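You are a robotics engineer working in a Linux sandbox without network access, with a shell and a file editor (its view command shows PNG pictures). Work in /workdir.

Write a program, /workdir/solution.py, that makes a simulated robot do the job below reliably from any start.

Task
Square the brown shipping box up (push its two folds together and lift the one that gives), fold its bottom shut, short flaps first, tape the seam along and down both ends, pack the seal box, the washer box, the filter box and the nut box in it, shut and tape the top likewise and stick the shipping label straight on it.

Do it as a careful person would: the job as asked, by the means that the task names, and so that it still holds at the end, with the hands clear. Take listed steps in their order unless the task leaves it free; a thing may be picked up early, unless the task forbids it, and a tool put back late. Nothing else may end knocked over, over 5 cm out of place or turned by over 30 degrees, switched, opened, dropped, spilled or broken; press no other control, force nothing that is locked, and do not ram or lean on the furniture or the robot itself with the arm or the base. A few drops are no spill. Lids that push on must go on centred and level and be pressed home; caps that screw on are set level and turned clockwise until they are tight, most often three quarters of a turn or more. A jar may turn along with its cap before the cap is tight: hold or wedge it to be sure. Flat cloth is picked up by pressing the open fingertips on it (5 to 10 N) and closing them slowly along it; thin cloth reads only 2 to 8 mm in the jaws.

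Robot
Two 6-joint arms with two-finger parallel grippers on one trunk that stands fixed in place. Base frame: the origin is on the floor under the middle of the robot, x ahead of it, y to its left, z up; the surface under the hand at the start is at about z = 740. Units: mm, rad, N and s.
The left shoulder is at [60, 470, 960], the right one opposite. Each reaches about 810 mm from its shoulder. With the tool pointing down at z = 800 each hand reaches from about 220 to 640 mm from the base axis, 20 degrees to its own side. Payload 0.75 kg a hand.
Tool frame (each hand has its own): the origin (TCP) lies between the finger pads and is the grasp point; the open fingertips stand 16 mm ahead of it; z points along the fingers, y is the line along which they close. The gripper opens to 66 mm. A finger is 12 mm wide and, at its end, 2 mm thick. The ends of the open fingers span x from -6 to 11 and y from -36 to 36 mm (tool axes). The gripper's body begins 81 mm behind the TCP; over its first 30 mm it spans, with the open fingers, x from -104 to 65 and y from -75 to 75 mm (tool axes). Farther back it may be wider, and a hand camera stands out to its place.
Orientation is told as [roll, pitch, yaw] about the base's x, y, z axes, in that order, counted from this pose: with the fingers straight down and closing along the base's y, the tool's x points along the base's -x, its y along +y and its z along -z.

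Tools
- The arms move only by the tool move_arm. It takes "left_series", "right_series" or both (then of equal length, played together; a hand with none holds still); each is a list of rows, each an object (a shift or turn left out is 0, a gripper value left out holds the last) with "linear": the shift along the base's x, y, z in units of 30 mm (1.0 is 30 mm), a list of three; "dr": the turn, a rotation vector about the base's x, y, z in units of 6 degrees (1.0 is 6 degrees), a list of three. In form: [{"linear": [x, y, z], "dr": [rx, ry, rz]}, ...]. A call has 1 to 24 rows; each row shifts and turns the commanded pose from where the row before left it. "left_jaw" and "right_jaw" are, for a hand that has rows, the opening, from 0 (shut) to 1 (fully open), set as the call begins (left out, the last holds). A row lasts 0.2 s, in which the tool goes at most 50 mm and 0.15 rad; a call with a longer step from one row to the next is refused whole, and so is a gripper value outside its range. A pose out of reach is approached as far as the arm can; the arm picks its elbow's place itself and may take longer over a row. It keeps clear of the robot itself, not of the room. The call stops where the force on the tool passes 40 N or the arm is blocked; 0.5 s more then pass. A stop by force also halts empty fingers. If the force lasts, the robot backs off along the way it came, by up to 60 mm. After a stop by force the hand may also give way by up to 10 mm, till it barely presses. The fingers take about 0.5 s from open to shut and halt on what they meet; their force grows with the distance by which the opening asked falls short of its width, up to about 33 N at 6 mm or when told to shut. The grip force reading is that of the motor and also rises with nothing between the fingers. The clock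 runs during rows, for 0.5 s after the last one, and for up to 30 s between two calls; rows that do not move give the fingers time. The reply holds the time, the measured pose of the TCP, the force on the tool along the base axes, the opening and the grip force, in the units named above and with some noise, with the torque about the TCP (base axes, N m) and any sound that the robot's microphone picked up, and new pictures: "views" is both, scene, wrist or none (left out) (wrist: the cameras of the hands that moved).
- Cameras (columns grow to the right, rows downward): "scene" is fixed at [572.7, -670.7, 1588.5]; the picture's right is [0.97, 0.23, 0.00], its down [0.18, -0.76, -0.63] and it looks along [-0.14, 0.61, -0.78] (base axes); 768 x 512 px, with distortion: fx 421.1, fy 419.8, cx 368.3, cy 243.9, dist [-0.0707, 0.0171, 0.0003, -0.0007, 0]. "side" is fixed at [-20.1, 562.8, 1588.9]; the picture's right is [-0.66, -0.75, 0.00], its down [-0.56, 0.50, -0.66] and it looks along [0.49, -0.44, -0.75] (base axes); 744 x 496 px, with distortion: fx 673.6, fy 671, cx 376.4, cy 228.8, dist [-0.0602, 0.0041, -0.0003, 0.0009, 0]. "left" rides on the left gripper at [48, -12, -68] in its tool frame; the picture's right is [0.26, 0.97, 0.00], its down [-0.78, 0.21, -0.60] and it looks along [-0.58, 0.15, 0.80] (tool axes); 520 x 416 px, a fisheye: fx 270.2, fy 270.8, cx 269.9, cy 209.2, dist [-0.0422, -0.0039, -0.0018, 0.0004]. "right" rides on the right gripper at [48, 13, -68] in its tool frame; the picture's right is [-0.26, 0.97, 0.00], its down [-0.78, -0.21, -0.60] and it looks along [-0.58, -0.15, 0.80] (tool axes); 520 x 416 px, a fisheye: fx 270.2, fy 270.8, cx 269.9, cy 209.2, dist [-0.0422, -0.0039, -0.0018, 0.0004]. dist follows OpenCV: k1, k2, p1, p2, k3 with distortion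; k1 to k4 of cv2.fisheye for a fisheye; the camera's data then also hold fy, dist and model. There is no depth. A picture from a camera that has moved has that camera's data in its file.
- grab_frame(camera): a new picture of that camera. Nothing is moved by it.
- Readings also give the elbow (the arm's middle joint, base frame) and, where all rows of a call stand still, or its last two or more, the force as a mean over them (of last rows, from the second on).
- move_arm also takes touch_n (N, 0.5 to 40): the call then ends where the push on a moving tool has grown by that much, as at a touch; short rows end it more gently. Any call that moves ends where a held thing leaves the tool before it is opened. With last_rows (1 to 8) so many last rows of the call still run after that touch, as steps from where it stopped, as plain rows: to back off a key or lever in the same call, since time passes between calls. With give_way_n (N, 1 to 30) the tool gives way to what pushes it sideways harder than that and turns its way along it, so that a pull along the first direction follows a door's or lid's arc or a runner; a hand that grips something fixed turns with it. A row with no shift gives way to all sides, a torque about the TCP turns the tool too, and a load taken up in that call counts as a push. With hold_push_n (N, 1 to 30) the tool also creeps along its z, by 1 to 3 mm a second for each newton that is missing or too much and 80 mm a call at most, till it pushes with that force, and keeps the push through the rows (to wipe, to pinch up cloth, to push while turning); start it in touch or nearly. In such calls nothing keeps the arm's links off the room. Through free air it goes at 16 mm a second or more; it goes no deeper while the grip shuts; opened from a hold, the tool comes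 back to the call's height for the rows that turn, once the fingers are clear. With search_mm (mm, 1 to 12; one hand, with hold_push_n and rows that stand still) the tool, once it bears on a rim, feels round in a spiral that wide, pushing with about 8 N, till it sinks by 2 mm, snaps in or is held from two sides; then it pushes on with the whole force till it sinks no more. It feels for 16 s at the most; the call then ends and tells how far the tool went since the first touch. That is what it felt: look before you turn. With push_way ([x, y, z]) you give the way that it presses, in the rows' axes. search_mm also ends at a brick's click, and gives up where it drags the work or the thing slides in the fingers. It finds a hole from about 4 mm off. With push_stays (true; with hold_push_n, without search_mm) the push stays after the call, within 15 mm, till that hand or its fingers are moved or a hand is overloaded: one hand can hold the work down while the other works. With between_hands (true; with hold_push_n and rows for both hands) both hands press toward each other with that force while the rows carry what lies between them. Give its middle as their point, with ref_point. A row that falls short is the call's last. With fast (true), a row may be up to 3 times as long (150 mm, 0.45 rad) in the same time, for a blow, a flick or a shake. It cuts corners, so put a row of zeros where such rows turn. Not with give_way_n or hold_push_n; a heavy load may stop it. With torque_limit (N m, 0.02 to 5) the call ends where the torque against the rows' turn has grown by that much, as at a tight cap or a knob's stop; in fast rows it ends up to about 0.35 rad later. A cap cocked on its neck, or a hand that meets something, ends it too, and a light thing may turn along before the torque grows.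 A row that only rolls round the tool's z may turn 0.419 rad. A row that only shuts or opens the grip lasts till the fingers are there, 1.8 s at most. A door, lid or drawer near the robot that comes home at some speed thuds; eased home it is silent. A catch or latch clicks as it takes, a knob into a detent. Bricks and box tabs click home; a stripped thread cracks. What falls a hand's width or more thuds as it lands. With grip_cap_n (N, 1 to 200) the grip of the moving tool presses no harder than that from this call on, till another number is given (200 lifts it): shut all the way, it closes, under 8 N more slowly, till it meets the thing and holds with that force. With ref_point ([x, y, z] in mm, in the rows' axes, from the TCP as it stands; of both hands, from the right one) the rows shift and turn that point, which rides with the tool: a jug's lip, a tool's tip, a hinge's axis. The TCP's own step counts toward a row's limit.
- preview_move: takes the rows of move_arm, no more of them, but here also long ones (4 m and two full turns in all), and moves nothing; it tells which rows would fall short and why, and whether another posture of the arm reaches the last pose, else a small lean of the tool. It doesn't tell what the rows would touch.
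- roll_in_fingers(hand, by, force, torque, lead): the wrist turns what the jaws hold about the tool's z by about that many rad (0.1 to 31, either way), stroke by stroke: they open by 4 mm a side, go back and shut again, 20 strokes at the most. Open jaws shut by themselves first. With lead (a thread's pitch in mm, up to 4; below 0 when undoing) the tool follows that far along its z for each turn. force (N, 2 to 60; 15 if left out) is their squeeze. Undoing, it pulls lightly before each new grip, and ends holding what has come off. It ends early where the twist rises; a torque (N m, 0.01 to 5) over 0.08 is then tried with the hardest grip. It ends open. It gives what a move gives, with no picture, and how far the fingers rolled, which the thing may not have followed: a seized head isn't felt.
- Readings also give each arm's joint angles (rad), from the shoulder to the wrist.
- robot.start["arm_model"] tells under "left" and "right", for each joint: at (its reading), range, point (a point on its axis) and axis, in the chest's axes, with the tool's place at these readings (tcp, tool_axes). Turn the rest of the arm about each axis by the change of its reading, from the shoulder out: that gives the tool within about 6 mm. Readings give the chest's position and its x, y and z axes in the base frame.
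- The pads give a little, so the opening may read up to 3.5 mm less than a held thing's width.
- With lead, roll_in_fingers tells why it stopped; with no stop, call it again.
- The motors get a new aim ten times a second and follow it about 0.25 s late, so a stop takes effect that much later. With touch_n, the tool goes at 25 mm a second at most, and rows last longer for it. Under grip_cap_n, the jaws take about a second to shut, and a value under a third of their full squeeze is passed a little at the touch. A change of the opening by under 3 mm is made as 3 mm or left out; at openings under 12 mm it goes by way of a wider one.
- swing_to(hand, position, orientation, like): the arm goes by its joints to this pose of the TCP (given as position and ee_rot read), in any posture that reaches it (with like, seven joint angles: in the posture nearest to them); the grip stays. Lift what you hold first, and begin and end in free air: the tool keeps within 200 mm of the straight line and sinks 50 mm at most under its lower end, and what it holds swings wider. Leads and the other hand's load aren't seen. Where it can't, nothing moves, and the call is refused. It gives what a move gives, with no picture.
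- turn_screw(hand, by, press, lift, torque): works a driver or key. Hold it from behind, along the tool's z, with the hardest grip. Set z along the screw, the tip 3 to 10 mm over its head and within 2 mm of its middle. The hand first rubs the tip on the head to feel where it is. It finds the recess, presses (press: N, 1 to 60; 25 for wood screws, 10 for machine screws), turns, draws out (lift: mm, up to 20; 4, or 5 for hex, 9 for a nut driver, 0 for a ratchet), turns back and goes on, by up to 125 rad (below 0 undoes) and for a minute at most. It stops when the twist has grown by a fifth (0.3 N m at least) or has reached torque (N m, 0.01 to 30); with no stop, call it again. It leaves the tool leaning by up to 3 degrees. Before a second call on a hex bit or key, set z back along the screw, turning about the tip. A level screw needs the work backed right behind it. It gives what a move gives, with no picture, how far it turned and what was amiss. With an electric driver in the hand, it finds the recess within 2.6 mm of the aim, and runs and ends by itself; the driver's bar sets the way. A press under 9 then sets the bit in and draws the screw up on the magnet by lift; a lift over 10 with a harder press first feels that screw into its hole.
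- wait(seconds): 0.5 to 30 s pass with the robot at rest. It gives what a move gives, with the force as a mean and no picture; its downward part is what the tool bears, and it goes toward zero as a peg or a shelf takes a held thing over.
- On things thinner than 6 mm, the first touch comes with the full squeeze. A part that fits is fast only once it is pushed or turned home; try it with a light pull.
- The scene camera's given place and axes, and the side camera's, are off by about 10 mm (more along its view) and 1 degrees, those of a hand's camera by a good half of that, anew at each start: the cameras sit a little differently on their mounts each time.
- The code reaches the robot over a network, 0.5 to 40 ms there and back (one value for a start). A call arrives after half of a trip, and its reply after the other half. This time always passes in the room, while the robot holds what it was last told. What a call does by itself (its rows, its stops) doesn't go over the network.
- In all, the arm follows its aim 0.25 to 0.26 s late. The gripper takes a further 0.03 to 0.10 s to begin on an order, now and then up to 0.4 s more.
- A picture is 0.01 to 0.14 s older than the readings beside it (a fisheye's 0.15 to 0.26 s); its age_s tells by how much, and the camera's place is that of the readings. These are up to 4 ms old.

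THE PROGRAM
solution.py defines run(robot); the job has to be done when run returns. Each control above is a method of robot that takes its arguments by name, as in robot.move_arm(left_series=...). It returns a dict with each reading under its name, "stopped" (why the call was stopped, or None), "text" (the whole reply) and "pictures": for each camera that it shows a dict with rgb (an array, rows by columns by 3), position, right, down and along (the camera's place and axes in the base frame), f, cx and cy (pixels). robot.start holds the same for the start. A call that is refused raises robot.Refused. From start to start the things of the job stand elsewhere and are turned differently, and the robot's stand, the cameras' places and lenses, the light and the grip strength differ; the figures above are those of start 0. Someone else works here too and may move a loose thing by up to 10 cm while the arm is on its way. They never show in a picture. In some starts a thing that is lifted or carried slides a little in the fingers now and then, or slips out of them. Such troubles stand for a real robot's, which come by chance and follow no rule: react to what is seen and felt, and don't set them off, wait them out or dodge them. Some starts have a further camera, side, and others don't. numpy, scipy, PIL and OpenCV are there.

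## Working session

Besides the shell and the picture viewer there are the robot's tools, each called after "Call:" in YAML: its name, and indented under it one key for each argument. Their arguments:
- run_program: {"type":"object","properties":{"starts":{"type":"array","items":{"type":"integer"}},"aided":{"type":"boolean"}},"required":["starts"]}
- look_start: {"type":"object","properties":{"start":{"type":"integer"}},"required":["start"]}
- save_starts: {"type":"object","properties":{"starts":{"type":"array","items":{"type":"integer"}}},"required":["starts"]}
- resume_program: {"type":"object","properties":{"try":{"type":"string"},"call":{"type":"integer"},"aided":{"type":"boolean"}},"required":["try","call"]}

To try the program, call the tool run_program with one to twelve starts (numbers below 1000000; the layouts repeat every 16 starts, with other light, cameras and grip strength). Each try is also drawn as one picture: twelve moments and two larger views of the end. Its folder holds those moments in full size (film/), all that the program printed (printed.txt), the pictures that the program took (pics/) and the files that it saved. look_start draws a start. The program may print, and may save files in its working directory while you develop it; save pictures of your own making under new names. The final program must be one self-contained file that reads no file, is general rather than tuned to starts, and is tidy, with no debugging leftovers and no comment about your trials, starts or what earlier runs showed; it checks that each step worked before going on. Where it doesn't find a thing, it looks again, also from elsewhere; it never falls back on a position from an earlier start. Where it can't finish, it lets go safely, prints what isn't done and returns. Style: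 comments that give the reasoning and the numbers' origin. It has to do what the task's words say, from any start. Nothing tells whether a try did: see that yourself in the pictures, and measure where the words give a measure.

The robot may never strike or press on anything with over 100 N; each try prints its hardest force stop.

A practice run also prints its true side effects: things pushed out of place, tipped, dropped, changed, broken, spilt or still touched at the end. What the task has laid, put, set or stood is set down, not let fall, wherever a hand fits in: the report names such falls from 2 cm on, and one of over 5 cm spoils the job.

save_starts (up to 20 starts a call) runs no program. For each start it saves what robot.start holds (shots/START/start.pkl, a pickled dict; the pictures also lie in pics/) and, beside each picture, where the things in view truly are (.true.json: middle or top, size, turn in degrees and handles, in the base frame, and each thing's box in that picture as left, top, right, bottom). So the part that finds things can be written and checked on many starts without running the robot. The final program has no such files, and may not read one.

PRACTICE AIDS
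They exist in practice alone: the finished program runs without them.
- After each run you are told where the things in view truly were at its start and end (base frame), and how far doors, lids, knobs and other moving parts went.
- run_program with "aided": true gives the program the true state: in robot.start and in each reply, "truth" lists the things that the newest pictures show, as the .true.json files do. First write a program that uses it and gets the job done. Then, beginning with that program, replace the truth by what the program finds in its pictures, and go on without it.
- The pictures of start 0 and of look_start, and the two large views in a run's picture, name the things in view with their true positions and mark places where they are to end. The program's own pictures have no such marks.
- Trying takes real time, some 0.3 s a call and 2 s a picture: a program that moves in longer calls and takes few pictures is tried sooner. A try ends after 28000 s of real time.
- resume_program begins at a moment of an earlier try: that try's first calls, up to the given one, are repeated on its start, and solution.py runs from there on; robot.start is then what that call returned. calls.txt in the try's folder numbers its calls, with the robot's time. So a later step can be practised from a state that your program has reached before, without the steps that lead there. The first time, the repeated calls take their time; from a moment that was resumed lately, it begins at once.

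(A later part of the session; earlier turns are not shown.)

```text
truly, at the start (base frame, mm): brown shipping box middle [499.0, 9.0, 742.0], turned -95.0 degrees; seal box middle [633.0, 361.0, 764.0], turned 133.0 degrees; brown shipping box inside top [455.0, 13.0, 818.0], turned -95.0 degrees; washer box middle [557.0, 296.0, 766.0], turned 128.0 degrees; filter box middle [548.0, 460.0, 763.0], turned 130.0 degrees; nut box middle [472.0, 395.0, 765.0], turned 134.0 degrees; shipping label middle [543.0, -457.0, 821.0], turned -87.0 degrees; brown shipping box back bottom flap middle [398.0, -133.0, 751.0], turned to 0.0 degrees (shut 90.0, open 0.0); brown shipping box back wall middle [487.0, -140.0, 751.0], turned to 178.0 degrees (shut 90.0, open 0.0); brown shipping box front bottom flap middle [411.0, 16.0, 742.0], turned to 0.0 degrees (shut 90.0, open 0.0); brown shipping box left bottom flap middle [417.0, 51.0, 748.0], turned to 0.0 degrees (shut 90.0, open 0.0); brown shipping box left wall middle [502.0, 44.0, 748.0], turned to 2.0 degrees (shut 90.0, open 0.0); brown shipping box back top flap middle [575.0, -148.0, 751.0], turned to 0.0 degrees (shut 90.0, open 0.0); wiping cloth middle [524.0, 690.0, 766.0], its own corners [[624.0, 655.0, 742.0], [525.0, 685.0, 741.0], [396.0, 761.0, 741.0], [521.0, 651.0, 781.0]], 17% lying open; red tape gun middle [496.0, -324.0, 775.0], turned 3.0 degrees; brown shipping box front top flap middle [588.0, 2.0, 742.0], turned to 0.0 degrees (shut 90.0, open 0.0)
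truly, at the end (base frame, mm): brown shipping box middle [377.0, -105.0, 792.0], turned 151.0 degrees; seal box middle [416.0, -76.0, 764.0], turned 61.0 degrees; brown shipping box inside top [414.0, -38.0, 748.0], turned 151.0 degrees; washer box middle [432.0, -2.0, 767.0], turned 154.0 degrees; filter box middle [364.0, -45.0, 765.0], turned 61.0 degrees; nut box middle [406.0, -63.0, 800.0], turned 62.0 degrees; shipping label middle [399.0, -62.0, 845.0], turned -117.0 degrees; red tape gun middle [496.0, -324.0, 775.0], turned 2.0 degrees; tape gun board middle [505.0, -394.0, 743.0], turned -87.0 degrees; label feeder middle [569.0, -455.0, 783.0], turned -87.0 degrees; brown shipping box front top flap middle [395.0, -72.0, 843.0], turned to 90.3 degrees (shut 90.0, open 0.0); order board middle [556.0, 375.0, 743.0], turned 41.0 degrees; brown shipping box left top flap middle [476.0, -74.0, 838.0], turned to 91.3 degrees (shut 90.0, open 0.0)
truly, parts that move: brown shipping box back bottom flap turns from 90 (shut) to 0 (open) degrees: 0 at the start, -3.7 to 90.3 on the way, 90 at the end; brown shipping box back wall turns from 90 (shut) to 0 (open) degrees: 178 at the start, 45 to 178 on the way, 91.5 at the end; brown shipping box front bottom flap turns from 90 (shut) to 0 (open) degrees: 0 at the start, -3.7 to 90.3 on the way, 90 at the end; brown shipping box left bottom flap turns from 90 (shut) to 0 (open) degrees: 0 at the start, -0.3 to 148.1 on the way, 89.7 at the end; brown shipping box left wall turns from 90 (shut) to 0 (open) degrees: 2 at the start, 2 to 135 on the way, 88.5 at the end; brown shipping box back top flap turns from 90 (shut) to 0 (open) degrees: 0 at the start, -87.9 to 90.3 on the way, 90.2 at the end; brown shipping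 box front top flap turns from 90 (shut) to 0 (open) degrees: 0 at the start, -87.5 to 90.4 on the way, 90.3 at the end; brown shipping box left top flap turns from 90 (shut) to 0 (open) degrees: 0 at the start, 0 to 152.5 on the way, 91.3 at the end

start 219: the program ran to its end; ended at 1190 s after 869 calls; force stops 0; side effects: none; picture: runs/106_start219/film.png
truly, at the start (base frame, mm): brown shipping box middle [429.0, 104.0, 742.0], turned -94.0 degrees; seal box middle [567.0, 466.0, 764.0], turned 180.0 degrees; brown shipping box inside top [384.0, 107.0, 818.0], turned -94.0 degrees; washer box middle [563.0, 366.0, 766.0], turned 175.0 degrees; filter box middle [437.0, 471.0, 763.0], turned 177.0 degrees; nut box middle [433.0, 372.0, 765.0], turned -179.0 degrees; shipping label middle [499.0, -413.0, 821.0], turned -86.0 degrees; brown shipping box back bottom flap middle [330.0, -39.0, 751.0], turned to 0.0 degrees (shut 90.0, open 0.0); brown shipping box right bottom flap middle [331.0, -75.0, 744.0], turned to -0.0 degrees (shut 90.0, open 0.0); brown shipping box back wall middle [418.0, -46.0, 751.0], turned to 178.0 degrees (shut 90.0, open 0.0); brown shipping box front bottom flap middle [340.0, 110.0, 742.0], turned to 0.0 degrees (shut 90.0, open 0.0); brown shipping box right wall middle [416.0, -81.0, 744.0], turned to 2.0 degrees (shut 90.0, open 0.0); brown shipping box left bottom flap middle [347.0, 145.0, 748.0], turned to 0.0 degrees (shut 90.0, open 0.0); brown shipping box left wall middle [432.0, 139.0, 748.0], turned to 2.0 degrees (shut 90.0, open 0.0); brown shipping box back top flap middle [507.0, -52.0, 751.0], turned to 0.0 degrees (shut 90.0, open 0.0); brown shipping box right top flap middle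 [500.0, -87.0, 744.0], turned to -0.0 degrees (shut 90.0, open 0.0)
truly, at the end (base frame, mm): brown shipping box middle [370.0, -86.0, 792.0], turned 150.0 degrees; seal box middle [409.0, -61.0, 764.0], turned 60.0 degrees; brown shipping box inside top [409.0, -20.0, 748.0], turned 150.0 degrees; washer box middle [427.0, 14.0, 767.0], turned 150.0 degrees; filter box middle [361.0, -26.0, 764.0], turned 60.0 degrees; nut box middle [397.0, -46.0, 800.0], turned 61.0 degrees; shipping label middle [393.0, -47.0, 845.0], turned -119.0 degrees; label feeder middle [525.0, -411.0, 783.0], turned -86.0 degrees; red tape gun middle [450.0, -281.0, 775.0], turned 4.0 degrees; tape gun board middle [460.0, -350.0, 743.0], turned -86.0 degrees; order board middle [505.0, 419.0, 743.0], turned 88.0 degrees; brown shipping box front top flap middle [389.0, -53.0, 843.0], turned to 90.3 degrees (shut 90.0, open 0.0)
truly, parts that move: brown shipping box back bottom flap turns from 90 (shut) to 0 (open) degrees: 0 at the start, -3.1 to 90.3 on the way, 90 at the end; brown shipping box right bottom flap turns from 90 (shut) to 0 (open) degrees: -0 at the start, -0 to 150.1 on the way, 89.7 at the end; brown shipping box back wall turns from 90 (shut) to 0 (open) degrees: 178 at the start, 45 to 178 on the way, 91.5 at the end; brown shipping box front bottom flap turns from 90 (shut) to 0 (open) degrees: 0 at the start, -3.5 to 90.3 on the way, 90 at the end; brown shipping box right wall turns from 90 (shut) to 0 (open) degrees: 2 at the start, 2 to 135 on the way, 88.5 at the end; brown shipping box left bottom flap turns from 90 (shut) to 0 (open) degrees: 0 at the start, -0.6 to 149.1 on the way, 89.7 at the end; brown shipping box left wall turns from 90 (shut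) to 0 (open) degrees: 2 at the start, 2 to 95.9 on the way, 88.5 at the end; brown shipping box back top flap turns from 90 (shut) to 0 (open) degrees: 0 at the start, -89.9 to 90.3 on the way, 90.2 at the end

start 220: the program ran to its end; ended at 1057 s after 741 calls; force stops 1, the hardest at 46 N; side effects: none; picture: runs/106_start220/film.png
truly, at the start (base frame, mm): brown shipping box middle [402.0, 85.0, 742.0], turned -107.0 degrees; seal box middle [556.0, 424.0, 764.0], turned -174.0 degrees; brown shipping box inside top [359.0, 98.0, 818.0], turned -107.0 degrees; washer box middle [564.0, 324.0, 766.0], turned -179.0 degrees; filter box middle [427.0, 415.0, 763.0], turned -177.0 degrees; nut box middle [434.0, 315.0, 765.0], turned -173.0 degrees; shipping label middle [450.0, -400.0, 821.0], turned -90.0 degrees; brown shipping box back wall middle [359.0, -58.0, 751.0], turned to 178.0 degrees (shut 90.0, open 0.0); brown shipping box right wall middle [348.0, -92.0, 744.0], turned to 2.0 degrees (shut 90.0, open 0.0); brown shipping box back bottom flap middle [274.0, -32.0, 751.0], turned to 0.0 degrees (shut 90.0, open 0.0); brown shipping box back top flap middle [444.0, -84.0, 751.0], turned to 0.0 degrees (shut 90.0, open 0.0); brown shipping box right bottom flap middle [267.0, -67.0, 744.0], turned to -0.0 degrees (shut 90.0, open 0.0); brown shipping box front bottom flap middle [317.0, 111.0, 742.0], turned to 0.0 degrees (shut 90.0, open 0.0); order board middle [500.0, 370.0, 743.0], turned 94.0 degrees; brown shipping box left wall middle [412.0, 119.0, 748.0], turned to 2.0 degrees (shut 90.0, open 0.0); brown shipping box front top flap middle [487.0, 60.0, 742.0], turned to 0.0 degrees (shut 90.0, open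 0.0)
truly, at the end (base frame, mm): brown shipping box middle [362.0, -53.0, 792.0], turned 151.0 degrees; seal box middle [552.0, 396.0, 764.0], turned -173.0 degrees; brown shipping box inside top [400.0, 14.0, 748.0], turned 151.0 degrees; washer box middle [418.0, 48.0, 767.0], turned 152.0 degrees; filter box middle [345.0, 5.0, 764.0], turned 60.0 degrees; shipping label middle [384.0, -12.0, 845.0], turned -117.0 degrees; label feeder middle [476.0, -400.0, 783.0], turned -90.0 degrees; red tape gun middle [417.0, -267.0, 775.0], turned -1.0 degrees; tape gun board middle [415.0, -335.0, 743.0], turned -90.0 degrees; order board middle [501.0, 370.0, 743.0], turned 94.0 degrees; brown shipping box right top flap middle [334.0, 51.0, 839.0], turned to 90.0 degrees (shut 90.0, open 0.0)
truly, parts that move: brown shipping box back wall turns from 90 (shut) to 0 (open) degrees: 178 at the start, 45 to 178 on the way, 91.2 at the end; brown shipping box right wall turns from 90 (shut) to 0 (open) degrees: 2 at the start, 2 to 135 on the way, 88.8 at the end; brown shipping box back bottom flap turns from 90 (shut) to 0 (open) degrees: 0 at the start, -2.6 to 90.3 on the way, 90 at the end; brown shipping box back top flap turns from 90 (shut) to 0 (open) degrees: 0 at the start, -39.3 to 90.4 on the way, 90.2 at the end; brown shipping box right bottom flap turns from 90 (shut) to 0 (open) degrees: -0 at the start, -0 to 150.5 on the way, 89.7 at the end; brown shipping box front bottom flap turns from 90 (shut) to 0 (open) degrees: 0 at the start, -2.2 to 90.3 on the way, 90 at the end; brown shipping box left wall turns from 90 (shut) to 0 (open) degrees: 2 at the start, 2 to 135 on the way, 88.8 at the end; brown shipping box front top flap turns from 90 (shut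) to 0 (open) degrees: 0 at the start, -39 to 90.4 on the way, 90.3 at the end

start 221: the program ran to its end; ended at 1068 s after 757 calls; force stops 0; side effects: none; picture: runs/106_start221/film.png
truly, at the start (base frame, mm): brown shipping box middle [473.0, 56.0, 742.0], turned -108.0 degrees; seal box middle [405.0, 257.0, 764.0], turned 10.0 degrees; brown shipping box inside top [430.0, 70.0, 818.0], turned -108.0 degrees; washer box middle [391.0, 356.0, 766.0], turned 5.0 degrees; filter box middle [534.0, 276.0, 763.0], turned 7.0 degrees; nut box middle [520.0, 375.0, 765.0], turned 11.0 degrees; shipping label middle [503.0, -499.0, 821.0], turned -86.0 degrees; brown shipping box back bottom flap middle [342.0, -59.0, 751.0], turned to 0.0 degrees (shut 90.0, open 0.0); brown shipping box back wall middle [426.0, -87.0, 751.0], turned to 178.0 degrees (shut 90.0, open 0.0); order board middle [458.0, 315.0, 743.0], turned -82.0 degrees; brown shipping box back top flap middle [511.0, -114.0, 751.0], turned to 0.0 degrees (shut 90.0, open 0.0); brown shipping box left bottom flap middle [403.0, 116.0, 748.0], turned to 0.0 degrees (shut 90.0, open 0.0); brown shipping box front bottom flap middle [388.0, 83.0, 742.0], turned to 0.0 degrees (shut 90.0, open 0.0); brown shipping box left wall middle [483.0, 89.0, 748.0], turned to 2.0 degrees (shut 90.0, open 0.0); brown shipping box front top flap middle [557.0, 29.0, 742.0], turned to 0.0 degrees (shut 90.0, open 0.0); brown shipping box left top flap middle [564.0, 63.0, 748.0], turned to 0.0 degrees (shut 90.0, open 0.0)
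truly, at the end (base frame, mm): brown shipping box middle [358.0, -90.0, 792.0], turned 150.0 degrees; seal box middle [403.0, -61.0, 764.0], turned -122.0 degrees; brown shipping box inside top [397.0, -23.0, 748.0], turned 150.0 degrees; washer box middle [419.0, 11.0, 765.0], turned -30.0 degrees; filter box middle [346.0, -33.0, 765.0], turned -120.0 degrees; nut box middle [387.0, -48.0, 799.0], turned -119.0 degrees; shipping label middle [381.0, -45.0, 845.0], turned -118.0 degrees; red tape gun middle [454.0, -370.0, 775.0], turned 4.0 degrees; tape gun board middle [464.0, -436.0, 743.0], turned -86.0 degrees; label feeder middle [529.0, -497.0, 783.0], turned -86.0 degrees; order board middle [458.0, 315.0, 743.0], turned -82.0 degrees; brown shipping box front top flap middle [377.0, -56.0, 843.0], turned to 90.3 degrees (shut 90.0, open 0.0); wiping cloth middle [474.0, 640.0, 766.0], its own corners [[575.0, 605.0, 742.0], [476.0, 635.0, 741.0], [346.0, 710.0, 741.0], [471.0, 601.0, 781.0]], 17% lying open
truly, parts that move: brown shipping box back bottom flap turns from 90 (shut) to 0 (open) degrees: 0 at the start, -3.4 to 90.3 on the way, 90 at the end; brown shipping box back wall turns from 90 (shut) to 0 (open) degrees: 178 at the start, 45 to 178 on the way, 91.4 at the end; brown shipping box back top flap turns from 90 (shut) to 0 (open) degrees: 0 at the start, -90.9 to 90.4 on the way, 90.2 at the end; brown shipping box left bottom flap turns from 90 (shut) to 0 (open) degrees: 0 at the start, 0 to 149 on the way, 89.7 at the end; brown shipping box front bottom flap turns from 90 (shut) to 0 (open) degrees: 0 at the start, -3.4 to 90.3 on the way, 90 at the end; brown shipping box left wall turns from 90 (shut) to 0 (open) degrees: 2 at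 the start, 2 to 98.7 on the way, 88.6 at the end; brown shipping box front top flap turns from 90 (shut) to 0 (open) degrees: 0 at the start, -89.3 to 90.4 on the way, 90.3 at the end; brown shipping box left top flap turns from 90 (shut) to 0 (open) degrees: 0 at the start, 0 to 153.2 on the way, 91.9 at the end

start 222: the program ran to its end; ended at 1041 s after 743 calls; force stops 0; side effects: none; picture: runs/106_start222/film.png
truly, at the start (base frame, mm): brown shipping box middle [410.0, 100.0, 742.0], turned -90.0 degrees; seal box middle [413.0, 472.0, 764.0], turned -116.0 degrees; brown shipping box inside top [365.0, 100.0, 818.0], turned -90.0 degrees; washer box middle [501.0, 424.0, 766.0], turned -121.0 degrees; filter box middle [351.0, 357.0, 763.0], turned -119.0 degrees; nut box middle [439.0, 310.0, 765.0], turned -115.0 degrees; shipping label middle [450.0, -400.0, 821.0], turned -90.0 degrees; brown shipping box back bottom flap middle [321.0, -50.0, 751.0], turned to 0.0 degrees (shut 90.0, open 0.0); brown shipping box back wall middle [410.0, -50.0, 751.0], turned to 178.0 degrees (shut 90.0, open 0.0); brown shipping box front bottom flap middle [321.0, 100.0, 742.0], turned to 0.0 degrees (shut 90.0, open 0.0); brown shipping box back top flap middle [499.0, -50.0, 751.0], turned to 0.0 degrees (shut 90.0, open 0.0); brown shipping box left bottom flap middle [325.0, 135.0, 748.0], turned to 0.0 degrees (shut 90.0, open 0.0); brown shipping box left wall middle [410.0, 135.0, 748.0], turned to 2.0 degrees (shut 90.0, open 0.0); brown shipping box front top flap middle [499.0, 100.0, 742.0], turned to 0.0 degrees (shut 90.0, open 0.0); order board middle [428.0, 395.0, 743.0], turned 152.0 degrees; brown shipping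 box left top flap middle [495.0, 135.0, 748.0], turned to 0.0 degrees (shut 90.0, open 0.0)
truly, at the end (base frame, mm): brown shipping box middle [372.0, -54.0, 792.0], turned 150.0 degrees; seal box middle [414.0, -28.0, 764.0], turned 60.0 degrees; brown shipping box inside top [411.0, 12.0, 748.0], turned 150.0 degrees; washer box middle [429.0, 47.0, 767.0], turned 151.0 degrees; filter box middle [361.0, 5.0, 765.0], turned 60.0 degrees; nut box middle [400.0, -15.0, 799.0], turned 61.0 degrees; shipping label middle [391.0, -10.0, 845.0], turned -117.0 degrees; label feeder middle [476.0, -400.0, 783.0], turned -90.0 degrees; red tape gun middle [413.0, -265.0, 775.0], turned 1.0 degrees; tape gun board middle [415.0, -335.0, 743.0], turned -90.0 degrees; order board middle [435.0, 429.0, 743.0], turned 157.0 degrees; brown shipping box right top flap middle [346.0, 51.0, 839.0], turned to 90.0 degrees (shut 90.0, open 0.0); brown shipping box back top flap middle [427.0, 47.0, 843.0], turned to 90.2 degrees (shut 90.0, open 0.0)
truly, parts that move: brown shipping box back bottom flap turns from 90 (shut) to 0 (open) degrees: 0 at the start, -2.2 to 90.3 on the way, 90 at the end; brown shipping box back wall turns from 90 (shut) to 0 (open) degrees: 178 at the start, 45 to 178 on the way, 91.6 at the end; brown shipping box front bottom flap turns from 90 (shut) to 0 (open) degrees: 0 at the start, -4.7 to 90.3 on the way, 90 at the end; brown shipping box back top flap turns from 90 (shut) to 0 (open) degrees: 0 at the start, -87.7 to 90.4 on the way, 90.2 at the end; brown shipping box left bottom flap turns from 90 (shut) to 0 (open) degrees: 0 at the start, -0.9 to 148.3 on the way, 89.7 at the end; brown shipping box left wall turns from 90 (shut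) to 0 (open) degrees: 2 at the start, 2 to 135 on the way, 88.4 at the end; brown shipping box front top flap turns from 90 (shut) to 0 (open) degrees: 0 at the start, -87.5 to 90.4 on the way, 90.3 at the end; brown shipping box left top flap turns from 90 (shut) to 0 (open) degrees: 0 at the start, 0 to 153 on the way, 91.7 at the end

start 223: the program ran to its end; ended at 1162 s after 833 calls; force stops 0; side effects: none; picture: runs/106_start223/film.png
truly, at the start (base frame, mm): brown shipping box middle [489.0, -34.0, 742.0], turned -106.0 degrees; seal box middle [621.0, 311.0, 764.0], turned -173.0 degrees; brown shipping box inside top [446.0, -22.0, 818.0], turned -106.0 degrees; washer box middle [629.0, 211.0, 766.0], turned -178.0 degrees; filter box middle [491.0, 300.0, 763.0], turned -176.0 degrees; nut box middle [499.0, 200.0, 765.0], turned -172.0 degrees; shipping label middle [486.0, -560.0, 821.0], turned -93.0 degrees; brown shipping box back bottom flap middle [363.0, -154.0, 751.0], turned to 0.0 degrees (shut 90.0, open 0.0); brown shipping box back wall middle [448.0, -178.0, 751.0], turned to 178.0 degrees (shut 90.0, open 0.0); wiping cloth middle [474.0, 590.0, 766.0], its own corners [[575.0, 555.0, 742.0], [476.0, 585.0, 741.0], [346.0, 660.0, 741.0], [471.0, 551.0, 781.0]], 17% lying open; brown shipping box front bottom flap middle [404.0, -10.0, 742.0], turned to 0.0 degrees (shut 90.0, open 0.0); brown shipping box right wall middle [439.0, -212.0, 744.0], turned to 2.0 degrees (shut 90.0, open 0.0); brown shipping box left bottom flap middle [417.0, 23.0, 748.0], turned to 0.0 degrees (shut 90.0, open 0.0); brown shipping box left wall middle [499.0, 0.0, 748.0], turned to 2.0 degrees (shut 90.0, open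 0.0); brown shipping box back top flap middle [534.0, -203.0, 751.0], turned to 0.0 degrees (shut 90.0, open 0.0); brown shipping box right top flap middle [520.0, -235.0, 744.0], turned to -0.0 degrees (shut 90.0, open 0.0)
truly, at the end (base frame, mm): brown shipping box middle [372.0, -68.0, 792.0], turned 150.0 degrees; seal box middle [411.0, -39.0, 764.0], turned 62.0 degrees; brown shipping box inside top [411.0, -1.0, 748.0], turned 150.0 degrees; washer box middle [429.0, 36.0, 767.0], turned 151.0 degrees; filter box middle [357.0, -4.0, 764.0], turned 59.0 degrees; nut box middle [395.0, -26.0, 801.0], turned 62.0 degrees; shipping label middle [395.0, -27.0, 845.0], turned -118.0 degrees; red tape gun middle [454.0, -424.0, 775.0], turned -2.0 degrees; tape gun board middle [454.0, -493.0, 743.0], turned -93.0 degrees; label feeder middle [512.0, -561.0, 783.0], turned -93.0 degrees; wiping cloth middle [474.0, 590.0, 766.0], its own corners [[575.0, 555.0, 742.0], [476.0, 585.0, 741.0], [346.0, 660.0, 741.0], [471.0, 551.0, 781.0]], 17% lying open; brown shipping box right top flap middle [346.0, 37.0, 839.0], turned to 90.0 degrees (shut 90.0, open 0.0)
truly, parts that move: brown shipping box back bottom flap turns from 90 (shut) to 0 (open) degrees: 0 at the start, -3.1 to 90.3 on the way, 90 at the end; brown shipping box back wall turns from 90 (shut) to 0 (open) degrees: 178 at the start, 45 to 178 on the way, 91.5 at the end; brown shipping box front bottom flap turns from 90 (shut) to 0 (open) degrees: 0 at the start, -3.3 to 90.3 on the way, 90 at the end; brown shipping box right wall turns from 90 (shut) to 0 (open) degrees: 2 at the start, 2 to 135 on the way, 88.5 at the end; brown shipping box left bottom flap turns from 90 (shut) to 0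 (open) degrees: 0 at the start, 0 to 147.8 on the way, 89.7 at the end; brown shipping box left wall turns from 90 (shut) to 0 (open) degrees: 2 at the start, 2 to 96 on the way, 88.5 at the end; brown shipping box back top flap turns from 90 (shut) to 0 (open) degrees: 0 at the start, -89.3 to 90.3 on the way, 90.2 at the end; brown shipping box right top flap turns from 90 (shut) to 0 (open) degrees: -0 at the start, -0 to 138.9 on the way, 90 at the end
```

```bash
cd /workdir; grep -h "^tape \|DIP\|STOP\|SHORT\|TROUBLE\|in box" runs/106*/log.txt | head -150
```

```text
   DIP ('tip_up', 231) left 45 under 985 at [383 252 940]
   STOP ('grasp_gun', 70) stopped in row 5 (right hand): the held thing left the tool; the comma {'right': '[38 5 148 -101 23 -42]'}
tape ########### ##### #####
   DIP ('quarter_turn', 56) left 27 under 981 at [305 60 954]
   in box sea [18 -29 -79] y91 t5
   in box sea [18 -36 -79] y91 t5 was [-1 39 -77] y0 t3
   in box sea [20 -36 -78] y91 t5 was [-0 40 -76] y1 t3 fil [-45 -30 -78] y89 t0
   in box sea [20 -36 -78] y91 t5 was [-1 42 -76] y1 t3 fil [-45 -30 -78] y89 t0 nut [3 -24 -42] y90 t5
tape ########### ##### #####
   in box sea [17 -37 -79] y89 t5 was [2 42 -78] y1 t3 fil [-45 -32 -79] y88 t0 nut [2 -25 -43] y88 t5 shi [4 -34 74] y94 t38
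   in box sea [19 -37 -80] y90 t5 was [1 42 -79] y2 t3 fil [-44 -32 -80] y89 t0 nut [2 -24 -44] y89 t5 shi [1 -31 2] y92 t1
   in box sea [18 -36 -79] y89 t5 was [1 43 -78] y1 t3 fil [-45 -31 -79] y88 t0 nut [2 -24 -43] y88 t5 shi [1 -31 2] y92 t0
   DIP ('tip_up', 231) left 45 under 985 at [397 157 940]
   SHORT ('grasp_gun', 64) ['right hand out of reach, approached as f:row 4 (row 4: joint 4 at its end (1 is at the shoulder); sho']
   SHORT ('grasp_gun', 64) ['right hand out of reach, approached as f:row 1 (row 1: joint 4 at its end (1 is at the shoulder); sho']
   SHORT ('return_gun', 202) ['right hand out of reach, approached as f:row 10 (row 10: joint 4 at its end (1 is at the shoulder); s']
   SHORT ('return_gun', 202) ['right hand out of reach, approached as f:row 1 (row 1: joint 4 at its end (1 is at the shoulder); sho']
   SHORT ('return_gun', 203) ['right hand out of reach, approached as f:row 1 (row 1: joint 4 at its end (1 is at the shoulder); sho']
   SHORT ('return_gun', 203) ['right hand out of reach, approached as f:row 4 (row 4: joint 4 at its end (1 is at the shoulder); sho']
   SHORT ('return_gun', 203) ['right hand out of reach, approached as f:row 2 (row 2: joint 4 at its end (1 is at the shoulder); sho']
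   SHORT ('return_gun', 203) ['right hand out of reach, approached as f:row 2 (row 2: joint 4 at its end (1 is at the shoulder); sho']
tape ########### ##### #####
   DIP ('quarter_turn', 56) left 27 under 981 at [311 59 954]
   in box sea [22 -31 -80] y89 t5
   in box sea [24 -34 -79] y91 t6 was [-4 40 -76] y2 t0
   in box sea [23 -34 -79] y90 t6 was [-4 41 -76] y1 t0 fil [-41 -32 -79] y89 t0
   in box sea [23 -34 -79] y90 t6 was [-4 41 -76] y1 t0 fil [-41 -32 -79] y89 t0 nut [-5 -28 -42] y88 t1
   SHORT ('return_gun', 202) ['right hand out of reach, approached as f:row 10 (row 10: joint 4 at its end (1 is at the shoulder); s']
   SHORT ('return_gun', 202) ['right hand out of reach, approached as f:row 2 (row 2: joint 4 at its end (1 is at the shoulder); sho']
   SHORT ('return_gun', 202) ['right hand out of reach, approached as f:row 2 (row 2: joint 4 at its end (1 is at the shoulder); sho']
   SHORT ('return_gun', 202) ['right hand out of reach, approached as f:row 1 (row 1: joint 4 at its end (1 is at the shoulder); sho']
   SHORT ('return_gun', 203) ['right hand out of reach, approached as f:row 4 (row 4: joint 4 at its end (1 is at the shoulder); sho']
   SHORT ('return_gun', 203) ['right hand out of reach, approached as f:row 3 (row 3: joint 4 at its end (1 is at the shoulder); sho']
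   SHORT ('return_gun', 203) ['right hand out of reach, approached as f:row 2 (row 2: joint 4 at its end (1 is at the shoulder); sho']
   SHORT ('return_gun', 203) ['right hand out of reach, approached as f:row 1 (row 1: joint 4 at its end (1 is at the shoulder); sho']
tape ########### ##### #####
   in box sea [23 -34 -80] y91 t5 was [-2 40 -77] y1 t0 fil [-37 -32 -80] y90 t10 nut [-1 -26 -44] y92 t3 shi [5 -35 74] y94 t38
   in box sea [23 -34 -80] y92 t5 was [-3 40 -77] y1 t0 fil [-37 -32 -80] y90 t10 nut [-1 -26 -44] y92 t3 shi [0 -34 2] y92 t2
   in box sea [23 -34 -80] y92 t5 was [-3 40 -77] y1 t0 fil [-36 -32 -80] y90 t10 nut [-1 -26 -44] y92 t3 shi [1 -33 1] y92 t0
   DIP ('tip_up', 231) left 47 under 985 at [382 254 938]
tape ########### ##### #####
   DIP ('quarter_turn', 56) left 28 under 981 at [305 59 952]
   in box sea [23 -30 -80] y90 t5
   in box sea [23 -32 -80] y90 t5 was [-0 40 -77] y0 t0
   in box sea [23 -31 -80] y89 t5 was [-0 40 -77] y0 t0 fil [-43 -31 -80] y91 t0
   in box sea [23 -31 -80] y89 t5 was [-0 40 -77] y0 t0 fil [-43 -31 -80] y91 t0 nut [-1 -27 -43] y90 t2
tape ########### ##### #####
   in box sea [22 -31 -81] y90 t5 was [1 39 -78] y1 t0 fil [-38 -32 -80] y92 t11 nut [4 -27 -45] y92 t5 shi [6 -34 71] y94 t37
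   in box sea [22 -31 -81] y90 t5 was [1 39 -78] y1 t0 fil [-38 -32 -80] y92 t11 nut [4 -27 -46] y92 t5 shi [-2 -27 1] y93 t2
   in box sea [22 -32 -80] y90 t5 was [1 38 -77] y0 t0 fil [-38 -33 -79] y92 t11 nut [4 -28 -45] y92 t5 shi [-3 -28 1] y93 t0
   DIP ('tip_up', 231) left 47 under 985 at [375 272 938]
tape ########### ##### #####
   DIP ('quarter_turn', 56) left 32 under 981 at [280 62 949]
   in box sea [26 -30 -80] y91 t6
   in box sea [27 -32 -80] y91 t6 was [0 41 -78] y2 t3
   in box sea [27 -32 -79] y91 t6 was [0 41 -77] y2 t3 fil [-41 -32 -79] y91 t0
   in box sea [27 -32 -79] y91 t6 was [0 41 -77] y2 t3 fil [-41 -33 -79] y91 t1 nut [4 -26 -42] y91 t2
tape ########### ##### #####
   in box sea [26 -32 -80] y90 t6 was [0 41 -79] y1 t3 fil [-39 -33 -80] y91 t11 nut [5 -26 -45] y91 t6 shi [1 -33 71] y94 t38
   in box sea [27 -32 -80] y90 t6 was [1 42 -79] y1 t3 fil [-38 -33 -80] y91 t11 nut [6 -25 -45] y92 t6 shi [-1 -30 1] y92 t0
   in box sea [27 -33 -80] y90 t6 was [1 41 -79] y1 t3 fil [-38 -33 -80] y91 t11 nut [6 -26 -45] y92 t6 shi [-1 -31 1] y92 t0
   DIP ('tip_up', 231) left 45 under 985 at [360 360 940]
tape ########### ##### #####
   DIP ('quarter_turn', 56) left 29 under 981 at [299 85 952]
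   in box sea [23 -32 -80] y92 t5
   in box sea [24 -36 -80] y92 t5 was [-2 40 -77] y1 t0
   in box sea [24 -36 -80] y92 t5 was [-3 40 -77] y2 t0 fil [-42 -27 -80] y90 t0
   in box sea [24 -36 -79] y92 t5 was [-3 40 -76] y2 t0 fil [-42 -27 -79] y90 t0 nut [0 -26 -39] y91 t5
tape ########### ##### #####
   in box sea [23 -36 -80] y91 t5 was [-2 41 -77] y1 t0 fil [-42 -27 -80] y89 t0 nut [-2 -27 -41] y90 t5 shi [4 -37 72] y94 t38
   in box sea [24 -36 -80] y91 t5 was [-2 41 -77] y1 t0 fil [-42 -27 -80] y89 t0 nut [-2 -27 -41] y90 t5 shi [-3 -30 2] y93 t2
   in box sea [24 -36 -80] y92 t5 was [-3 39 -77] y2 t0 fil [-41 -28 -80] y90 t0 nut [-1 -27 -41] y90 t5 shi [-3 -30 1] y93 t0
   DIP ('tip_up', 231) left 44 under 985 at [359 351 941]
tape ########### ##### #####
   DIP ('quarter_turn', 56) left 29 under 981 at [285 73 952]
   SHORT ('quarter_turn', 59) ["right hand out of reach, approached as f:row 1 (row 1: the arm would meet the robot's body; short by "]
   in box sea [23 -31 -80] y90 t5
   in box sea [23 -34 -80] y90 t5 was [-3 41 -77] y0 t0
   in box sea [24 -35 -79] y90 t5 was [-2 41 -76] y0 t0 fil [-45 -30 -79] y90 t0
   in box sea [24 -35 -79] y90 t5 was [-2 41 -76] y0 t0 fil [-45 -30 -79] y90 t0 nut [-1 -25 -42] y90 t2
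tape ########### ##### #####
   in box sea [24 -34 -80] y90 t5 was [-1 40 -77] y1 t0 fil [-43 -33 -80] y90 t4 nut [0 -26 -44] y92 t2 shi [4 -37 71] y94 t38
   in box sea [23 -33 -80] y90 t5 was [-0 41 -77] y1 t0 fil [-42 -31 -80] y90 t4 nut [1 -25 -44] y91 t3 shi [-2 -27 2] y93 t2
   in box sea [23 -33 -80] y90 t5 was [-0 41 -77] y1 t0 fil [-42 -31 -80] y90 t4 nut [1 -25 -44] y91 t2 shi [-2 -27 1] y93 t0
   DIP ('tip_up', 231) left 47 under 985 at [383 253 938]
tape ########### ##### #####
   in box sea [20 -32 -80] y92 t5
   in box sea [20 -32 -79] y92 t5 was [-3 41 -76] y3 t0
   in box sea [21 -34 -79] y91 t5 was [-4 40 -76] y3 t0 fil [-45 -30 -79] y90 t0
   in box sea [21 -34 -79] y91 t5 was [-4 40 -76] y3 t0 fil [-44 -30 -79] y90 t0 nut [1 -26 -42] y91 t2
tape ########### ##### #####
   in box sea [21 -33 -80] y91 t5 was [-2 40 -77] y4 t0 fil [-40 -31 -79] y90 t10 nut [5 -26 -44] y92 t5 shi [5 -31 76] y94 t38
   in box sea [20 -32 -80] y91 t5 was [-2 40 -77] y4 t0 fil [-40 -30 -79] y90 t10 nut [4 -25 -44] y92 t5 shi [-1 -28 2] y93 t2
   in box sea [20 -32 -80] y90 t5 was [-2 40 -77] y3 t0 fil [-40 -30 -79] y90 t9 nut [5 -26 -44] y91 t5 shi [-1 -28 1] y92 t0
   DIP ('tip_up', 231) left 50 under 985 at [356 296 935]
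tape ########### ##### #####
   DIP ('quarter_turn', 56) left 29 under 981 at [303 60 952]
   in box sea [20 -34 -80] y90 t5
   in box sea [22 -36 -79] y91 t5 was [-2 40 -76] y-1 t0
   in box sea [22 -37 -80] y91 t5 was [-4 39 -77] y0 t0 fil [-42 -29 -80] y90 t0
   in box sea [22 -37 -79] y91 t5 was [-4 39 -76] y0 t0 fil [-42 -29 -79] y90 t0 nut [-2 -29 -42] y90 t2
   SHORT ('leave_flap', 91) ["left hand out of reach, approached as fa:row 1 (row 1: the arm can't take that pose from this posture"]
tape ########### ##### #####
   in box sea [20 -36 -79] y90 t5 was [-2 39 -76] y1 t0 fil [-37 -30 -79] y90 t10 nut [3 -29 -43] y92 t4 shi [2 -29 78] y94 t38
   in box sea [21 -36 -79] y90 t5 was [-1 38 -76] y0 t0 fil [-37 -30 -79] y90 t10 nut [3 -29 -43] y91 t4 shi [1 -31 3] y91 t2
   in box sea [20 -36 -79] y90 t5 was [-1 38 -76] y0 t0 fil [-39 -29 -79] y90 t10 nut [3 -29 -43] y91 t4 shi [-0 -31 2] y91 t0
   DIP ('tip_up', 231) left 45 under 985 at [366 326 940]
tape ########### ##### #####
   DIP ('quarter_turn', 56) left 31 under 981 at [294 58 950]
   STOP ('pick_item', 67) stopped in row 2 (left hand): the force on the tool passed its limit a {'left': '[6 34 93 -5 39 10]'}
   in box 
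   in box was [-3 37 -77] y1 t0
   in box was [-3 37 -77] y1 t0 fil [-43 -34 -80] y90 t0
   in box was [-4 38 -77] y1 t0 fil [-44 -34 -80] y90 t0 nut [23 -26 -72] y91 t83
   STOP ('grasp_gun', 70) stopped in row 5 (right hand): the held thing left the tool; the comma {'right': '[46 9 141 -93 23 -52]'}
tape ########### ##### #####
   in box was [-1 38 -77] y1 t0 fil [-42 -35 -80] y89 t0 nut [23 -26 -72] y91 t83 shi [5 -38 74] y93 t37
   in box was [-1 38 -77] y2 t0 fil [-43 -35 -80] y89 t0 nut [22 -26 -72] y92 t83 shi [-1 -30 2] y93 t2
   in box was [-1 38 -77] y1 t0 fil [-44 -35 -80] y89 t0 nut [22 -27 -72] y91 t83 shi [-1 -30 1] y92 t0
   DIP ('tip_up', 231) left 44 under 985 at [387 247 941]
tape ########### ##### #####
   DIP ('quarter_turn', 56) left 25 under 981 at [318 56 956]
   in box sea [21 -29 -80] y89 t5
   STOP ('set_down', 78) stopped in row 5 (left hand): the held thing left the tool; the comman {'left': '[26 -1 109 -10 62 27]'}
   in box sea [21 -29 -79] y89 t5
   in box sea [20 -30 -79] y90 t5 was [-0 40 -77] y-1 t3
   in box sea [23 -30 -79] y89 t5 was [-1 40 -77] y-1 t3 fil [-44 -32 -79] y90 t0
   in box sea [23 -30 -80] y89 t5 was [-1 40 -78] y0 t3 fil [-44 -32 -80] y90 t1 nut [1 -25 -43] y90 t2
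tape ########### ##### #####
   in box sea [25 -29 -80] y88 t5 was [2 40 -79] y0 t3 fil [-39 -33 -79] y90 t11 nut [5 -26 -45] y91 t5 shi [3 -33 74] y94 t38
   in box sea [24 -30 -80] y88 t5 was [2 40 -79] y0 t3 fil [-38 -34 -79] y90 t11 nut [5 -26 -45] y91 t5 shi [-2 -27 2] y92 t2
   in box sea [24 -30 -80] y88 t5 was [2 40 -79] y0 t3 fil [-39 -34 -79] y90 t11 nut [4 -27 -45] y91 t5 shi [-3 -27 1] y92 t0
   DIP ('tip_up', 231) left 48 under 985 at [360 324 937]
tape ########### ##### #####
   DIP ('quarter_turn', 56) left 29 under 981 at [284 61 952]
   in box sea [21 -32 -80] y91 t5
   in box sea [22 -34 -80] y91 t5 was [-4 41 -77] y0 t0
   in box sea [23 -34 -80] y90 t5 was [-4 41 -77] y0 t0 fil [-44 -29 -80] y90 t0
   in box sea [23 -34 -80] y90 t5 was [-4 41 -77] y0 t0 fil [-44 -29 -80] y90 t0 nut [0 -29 -43] y90 t2
tape ########### ##### #####
   in box sea [23 -33 -80] y90 t5 was [-2 40 -77] y1 t0 fil [-39 -30 -79] y90 t11 nut [4 -29 -45] y91 t5 shi [2 -31 76] y93 t38
   in box sea [23 -34 -80] y90 t5 was [-2 40 -77] y1 t0 fil [-39 -32 -79] y90 t11 nut [5 -30 -45] y92 t5 shi [-6 -29 2] y93 t2
   in box sea [23 -33 -80] y90 t5 was [-2 39 -77] y1 t0 fil [-40 -31 -79] y90 t11 nut [4 -29 -45] y91 t5 shi [-6 -29 1] y93 t0
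   DIP ('tip_up', 231) left 44 under 985 at [404 148 941]
tape ########### ##### #####
   DIP ('quarter_turn', 56) left 28 under 981 at [302 48 953]
   in box sea [19 -26 -80] y90 t5
   SHORT ('pick_item', 56) ['left hand out of reach, approached as fa:row 9 (row 9: the arm is stretched; short by 20.0 mm and 0.0']
   SHORT ('set_down', 78) ['left hand out of reach, approached as fa:row 4 (row 4: the arm is stretched; short by 21.0 mm and 0.0']
   STOP ('set_down', 79) stopped in row 5 (left hand): the arm was blocked (hand on something o {'left': '[53 40 71 -25 61 34]'}
```

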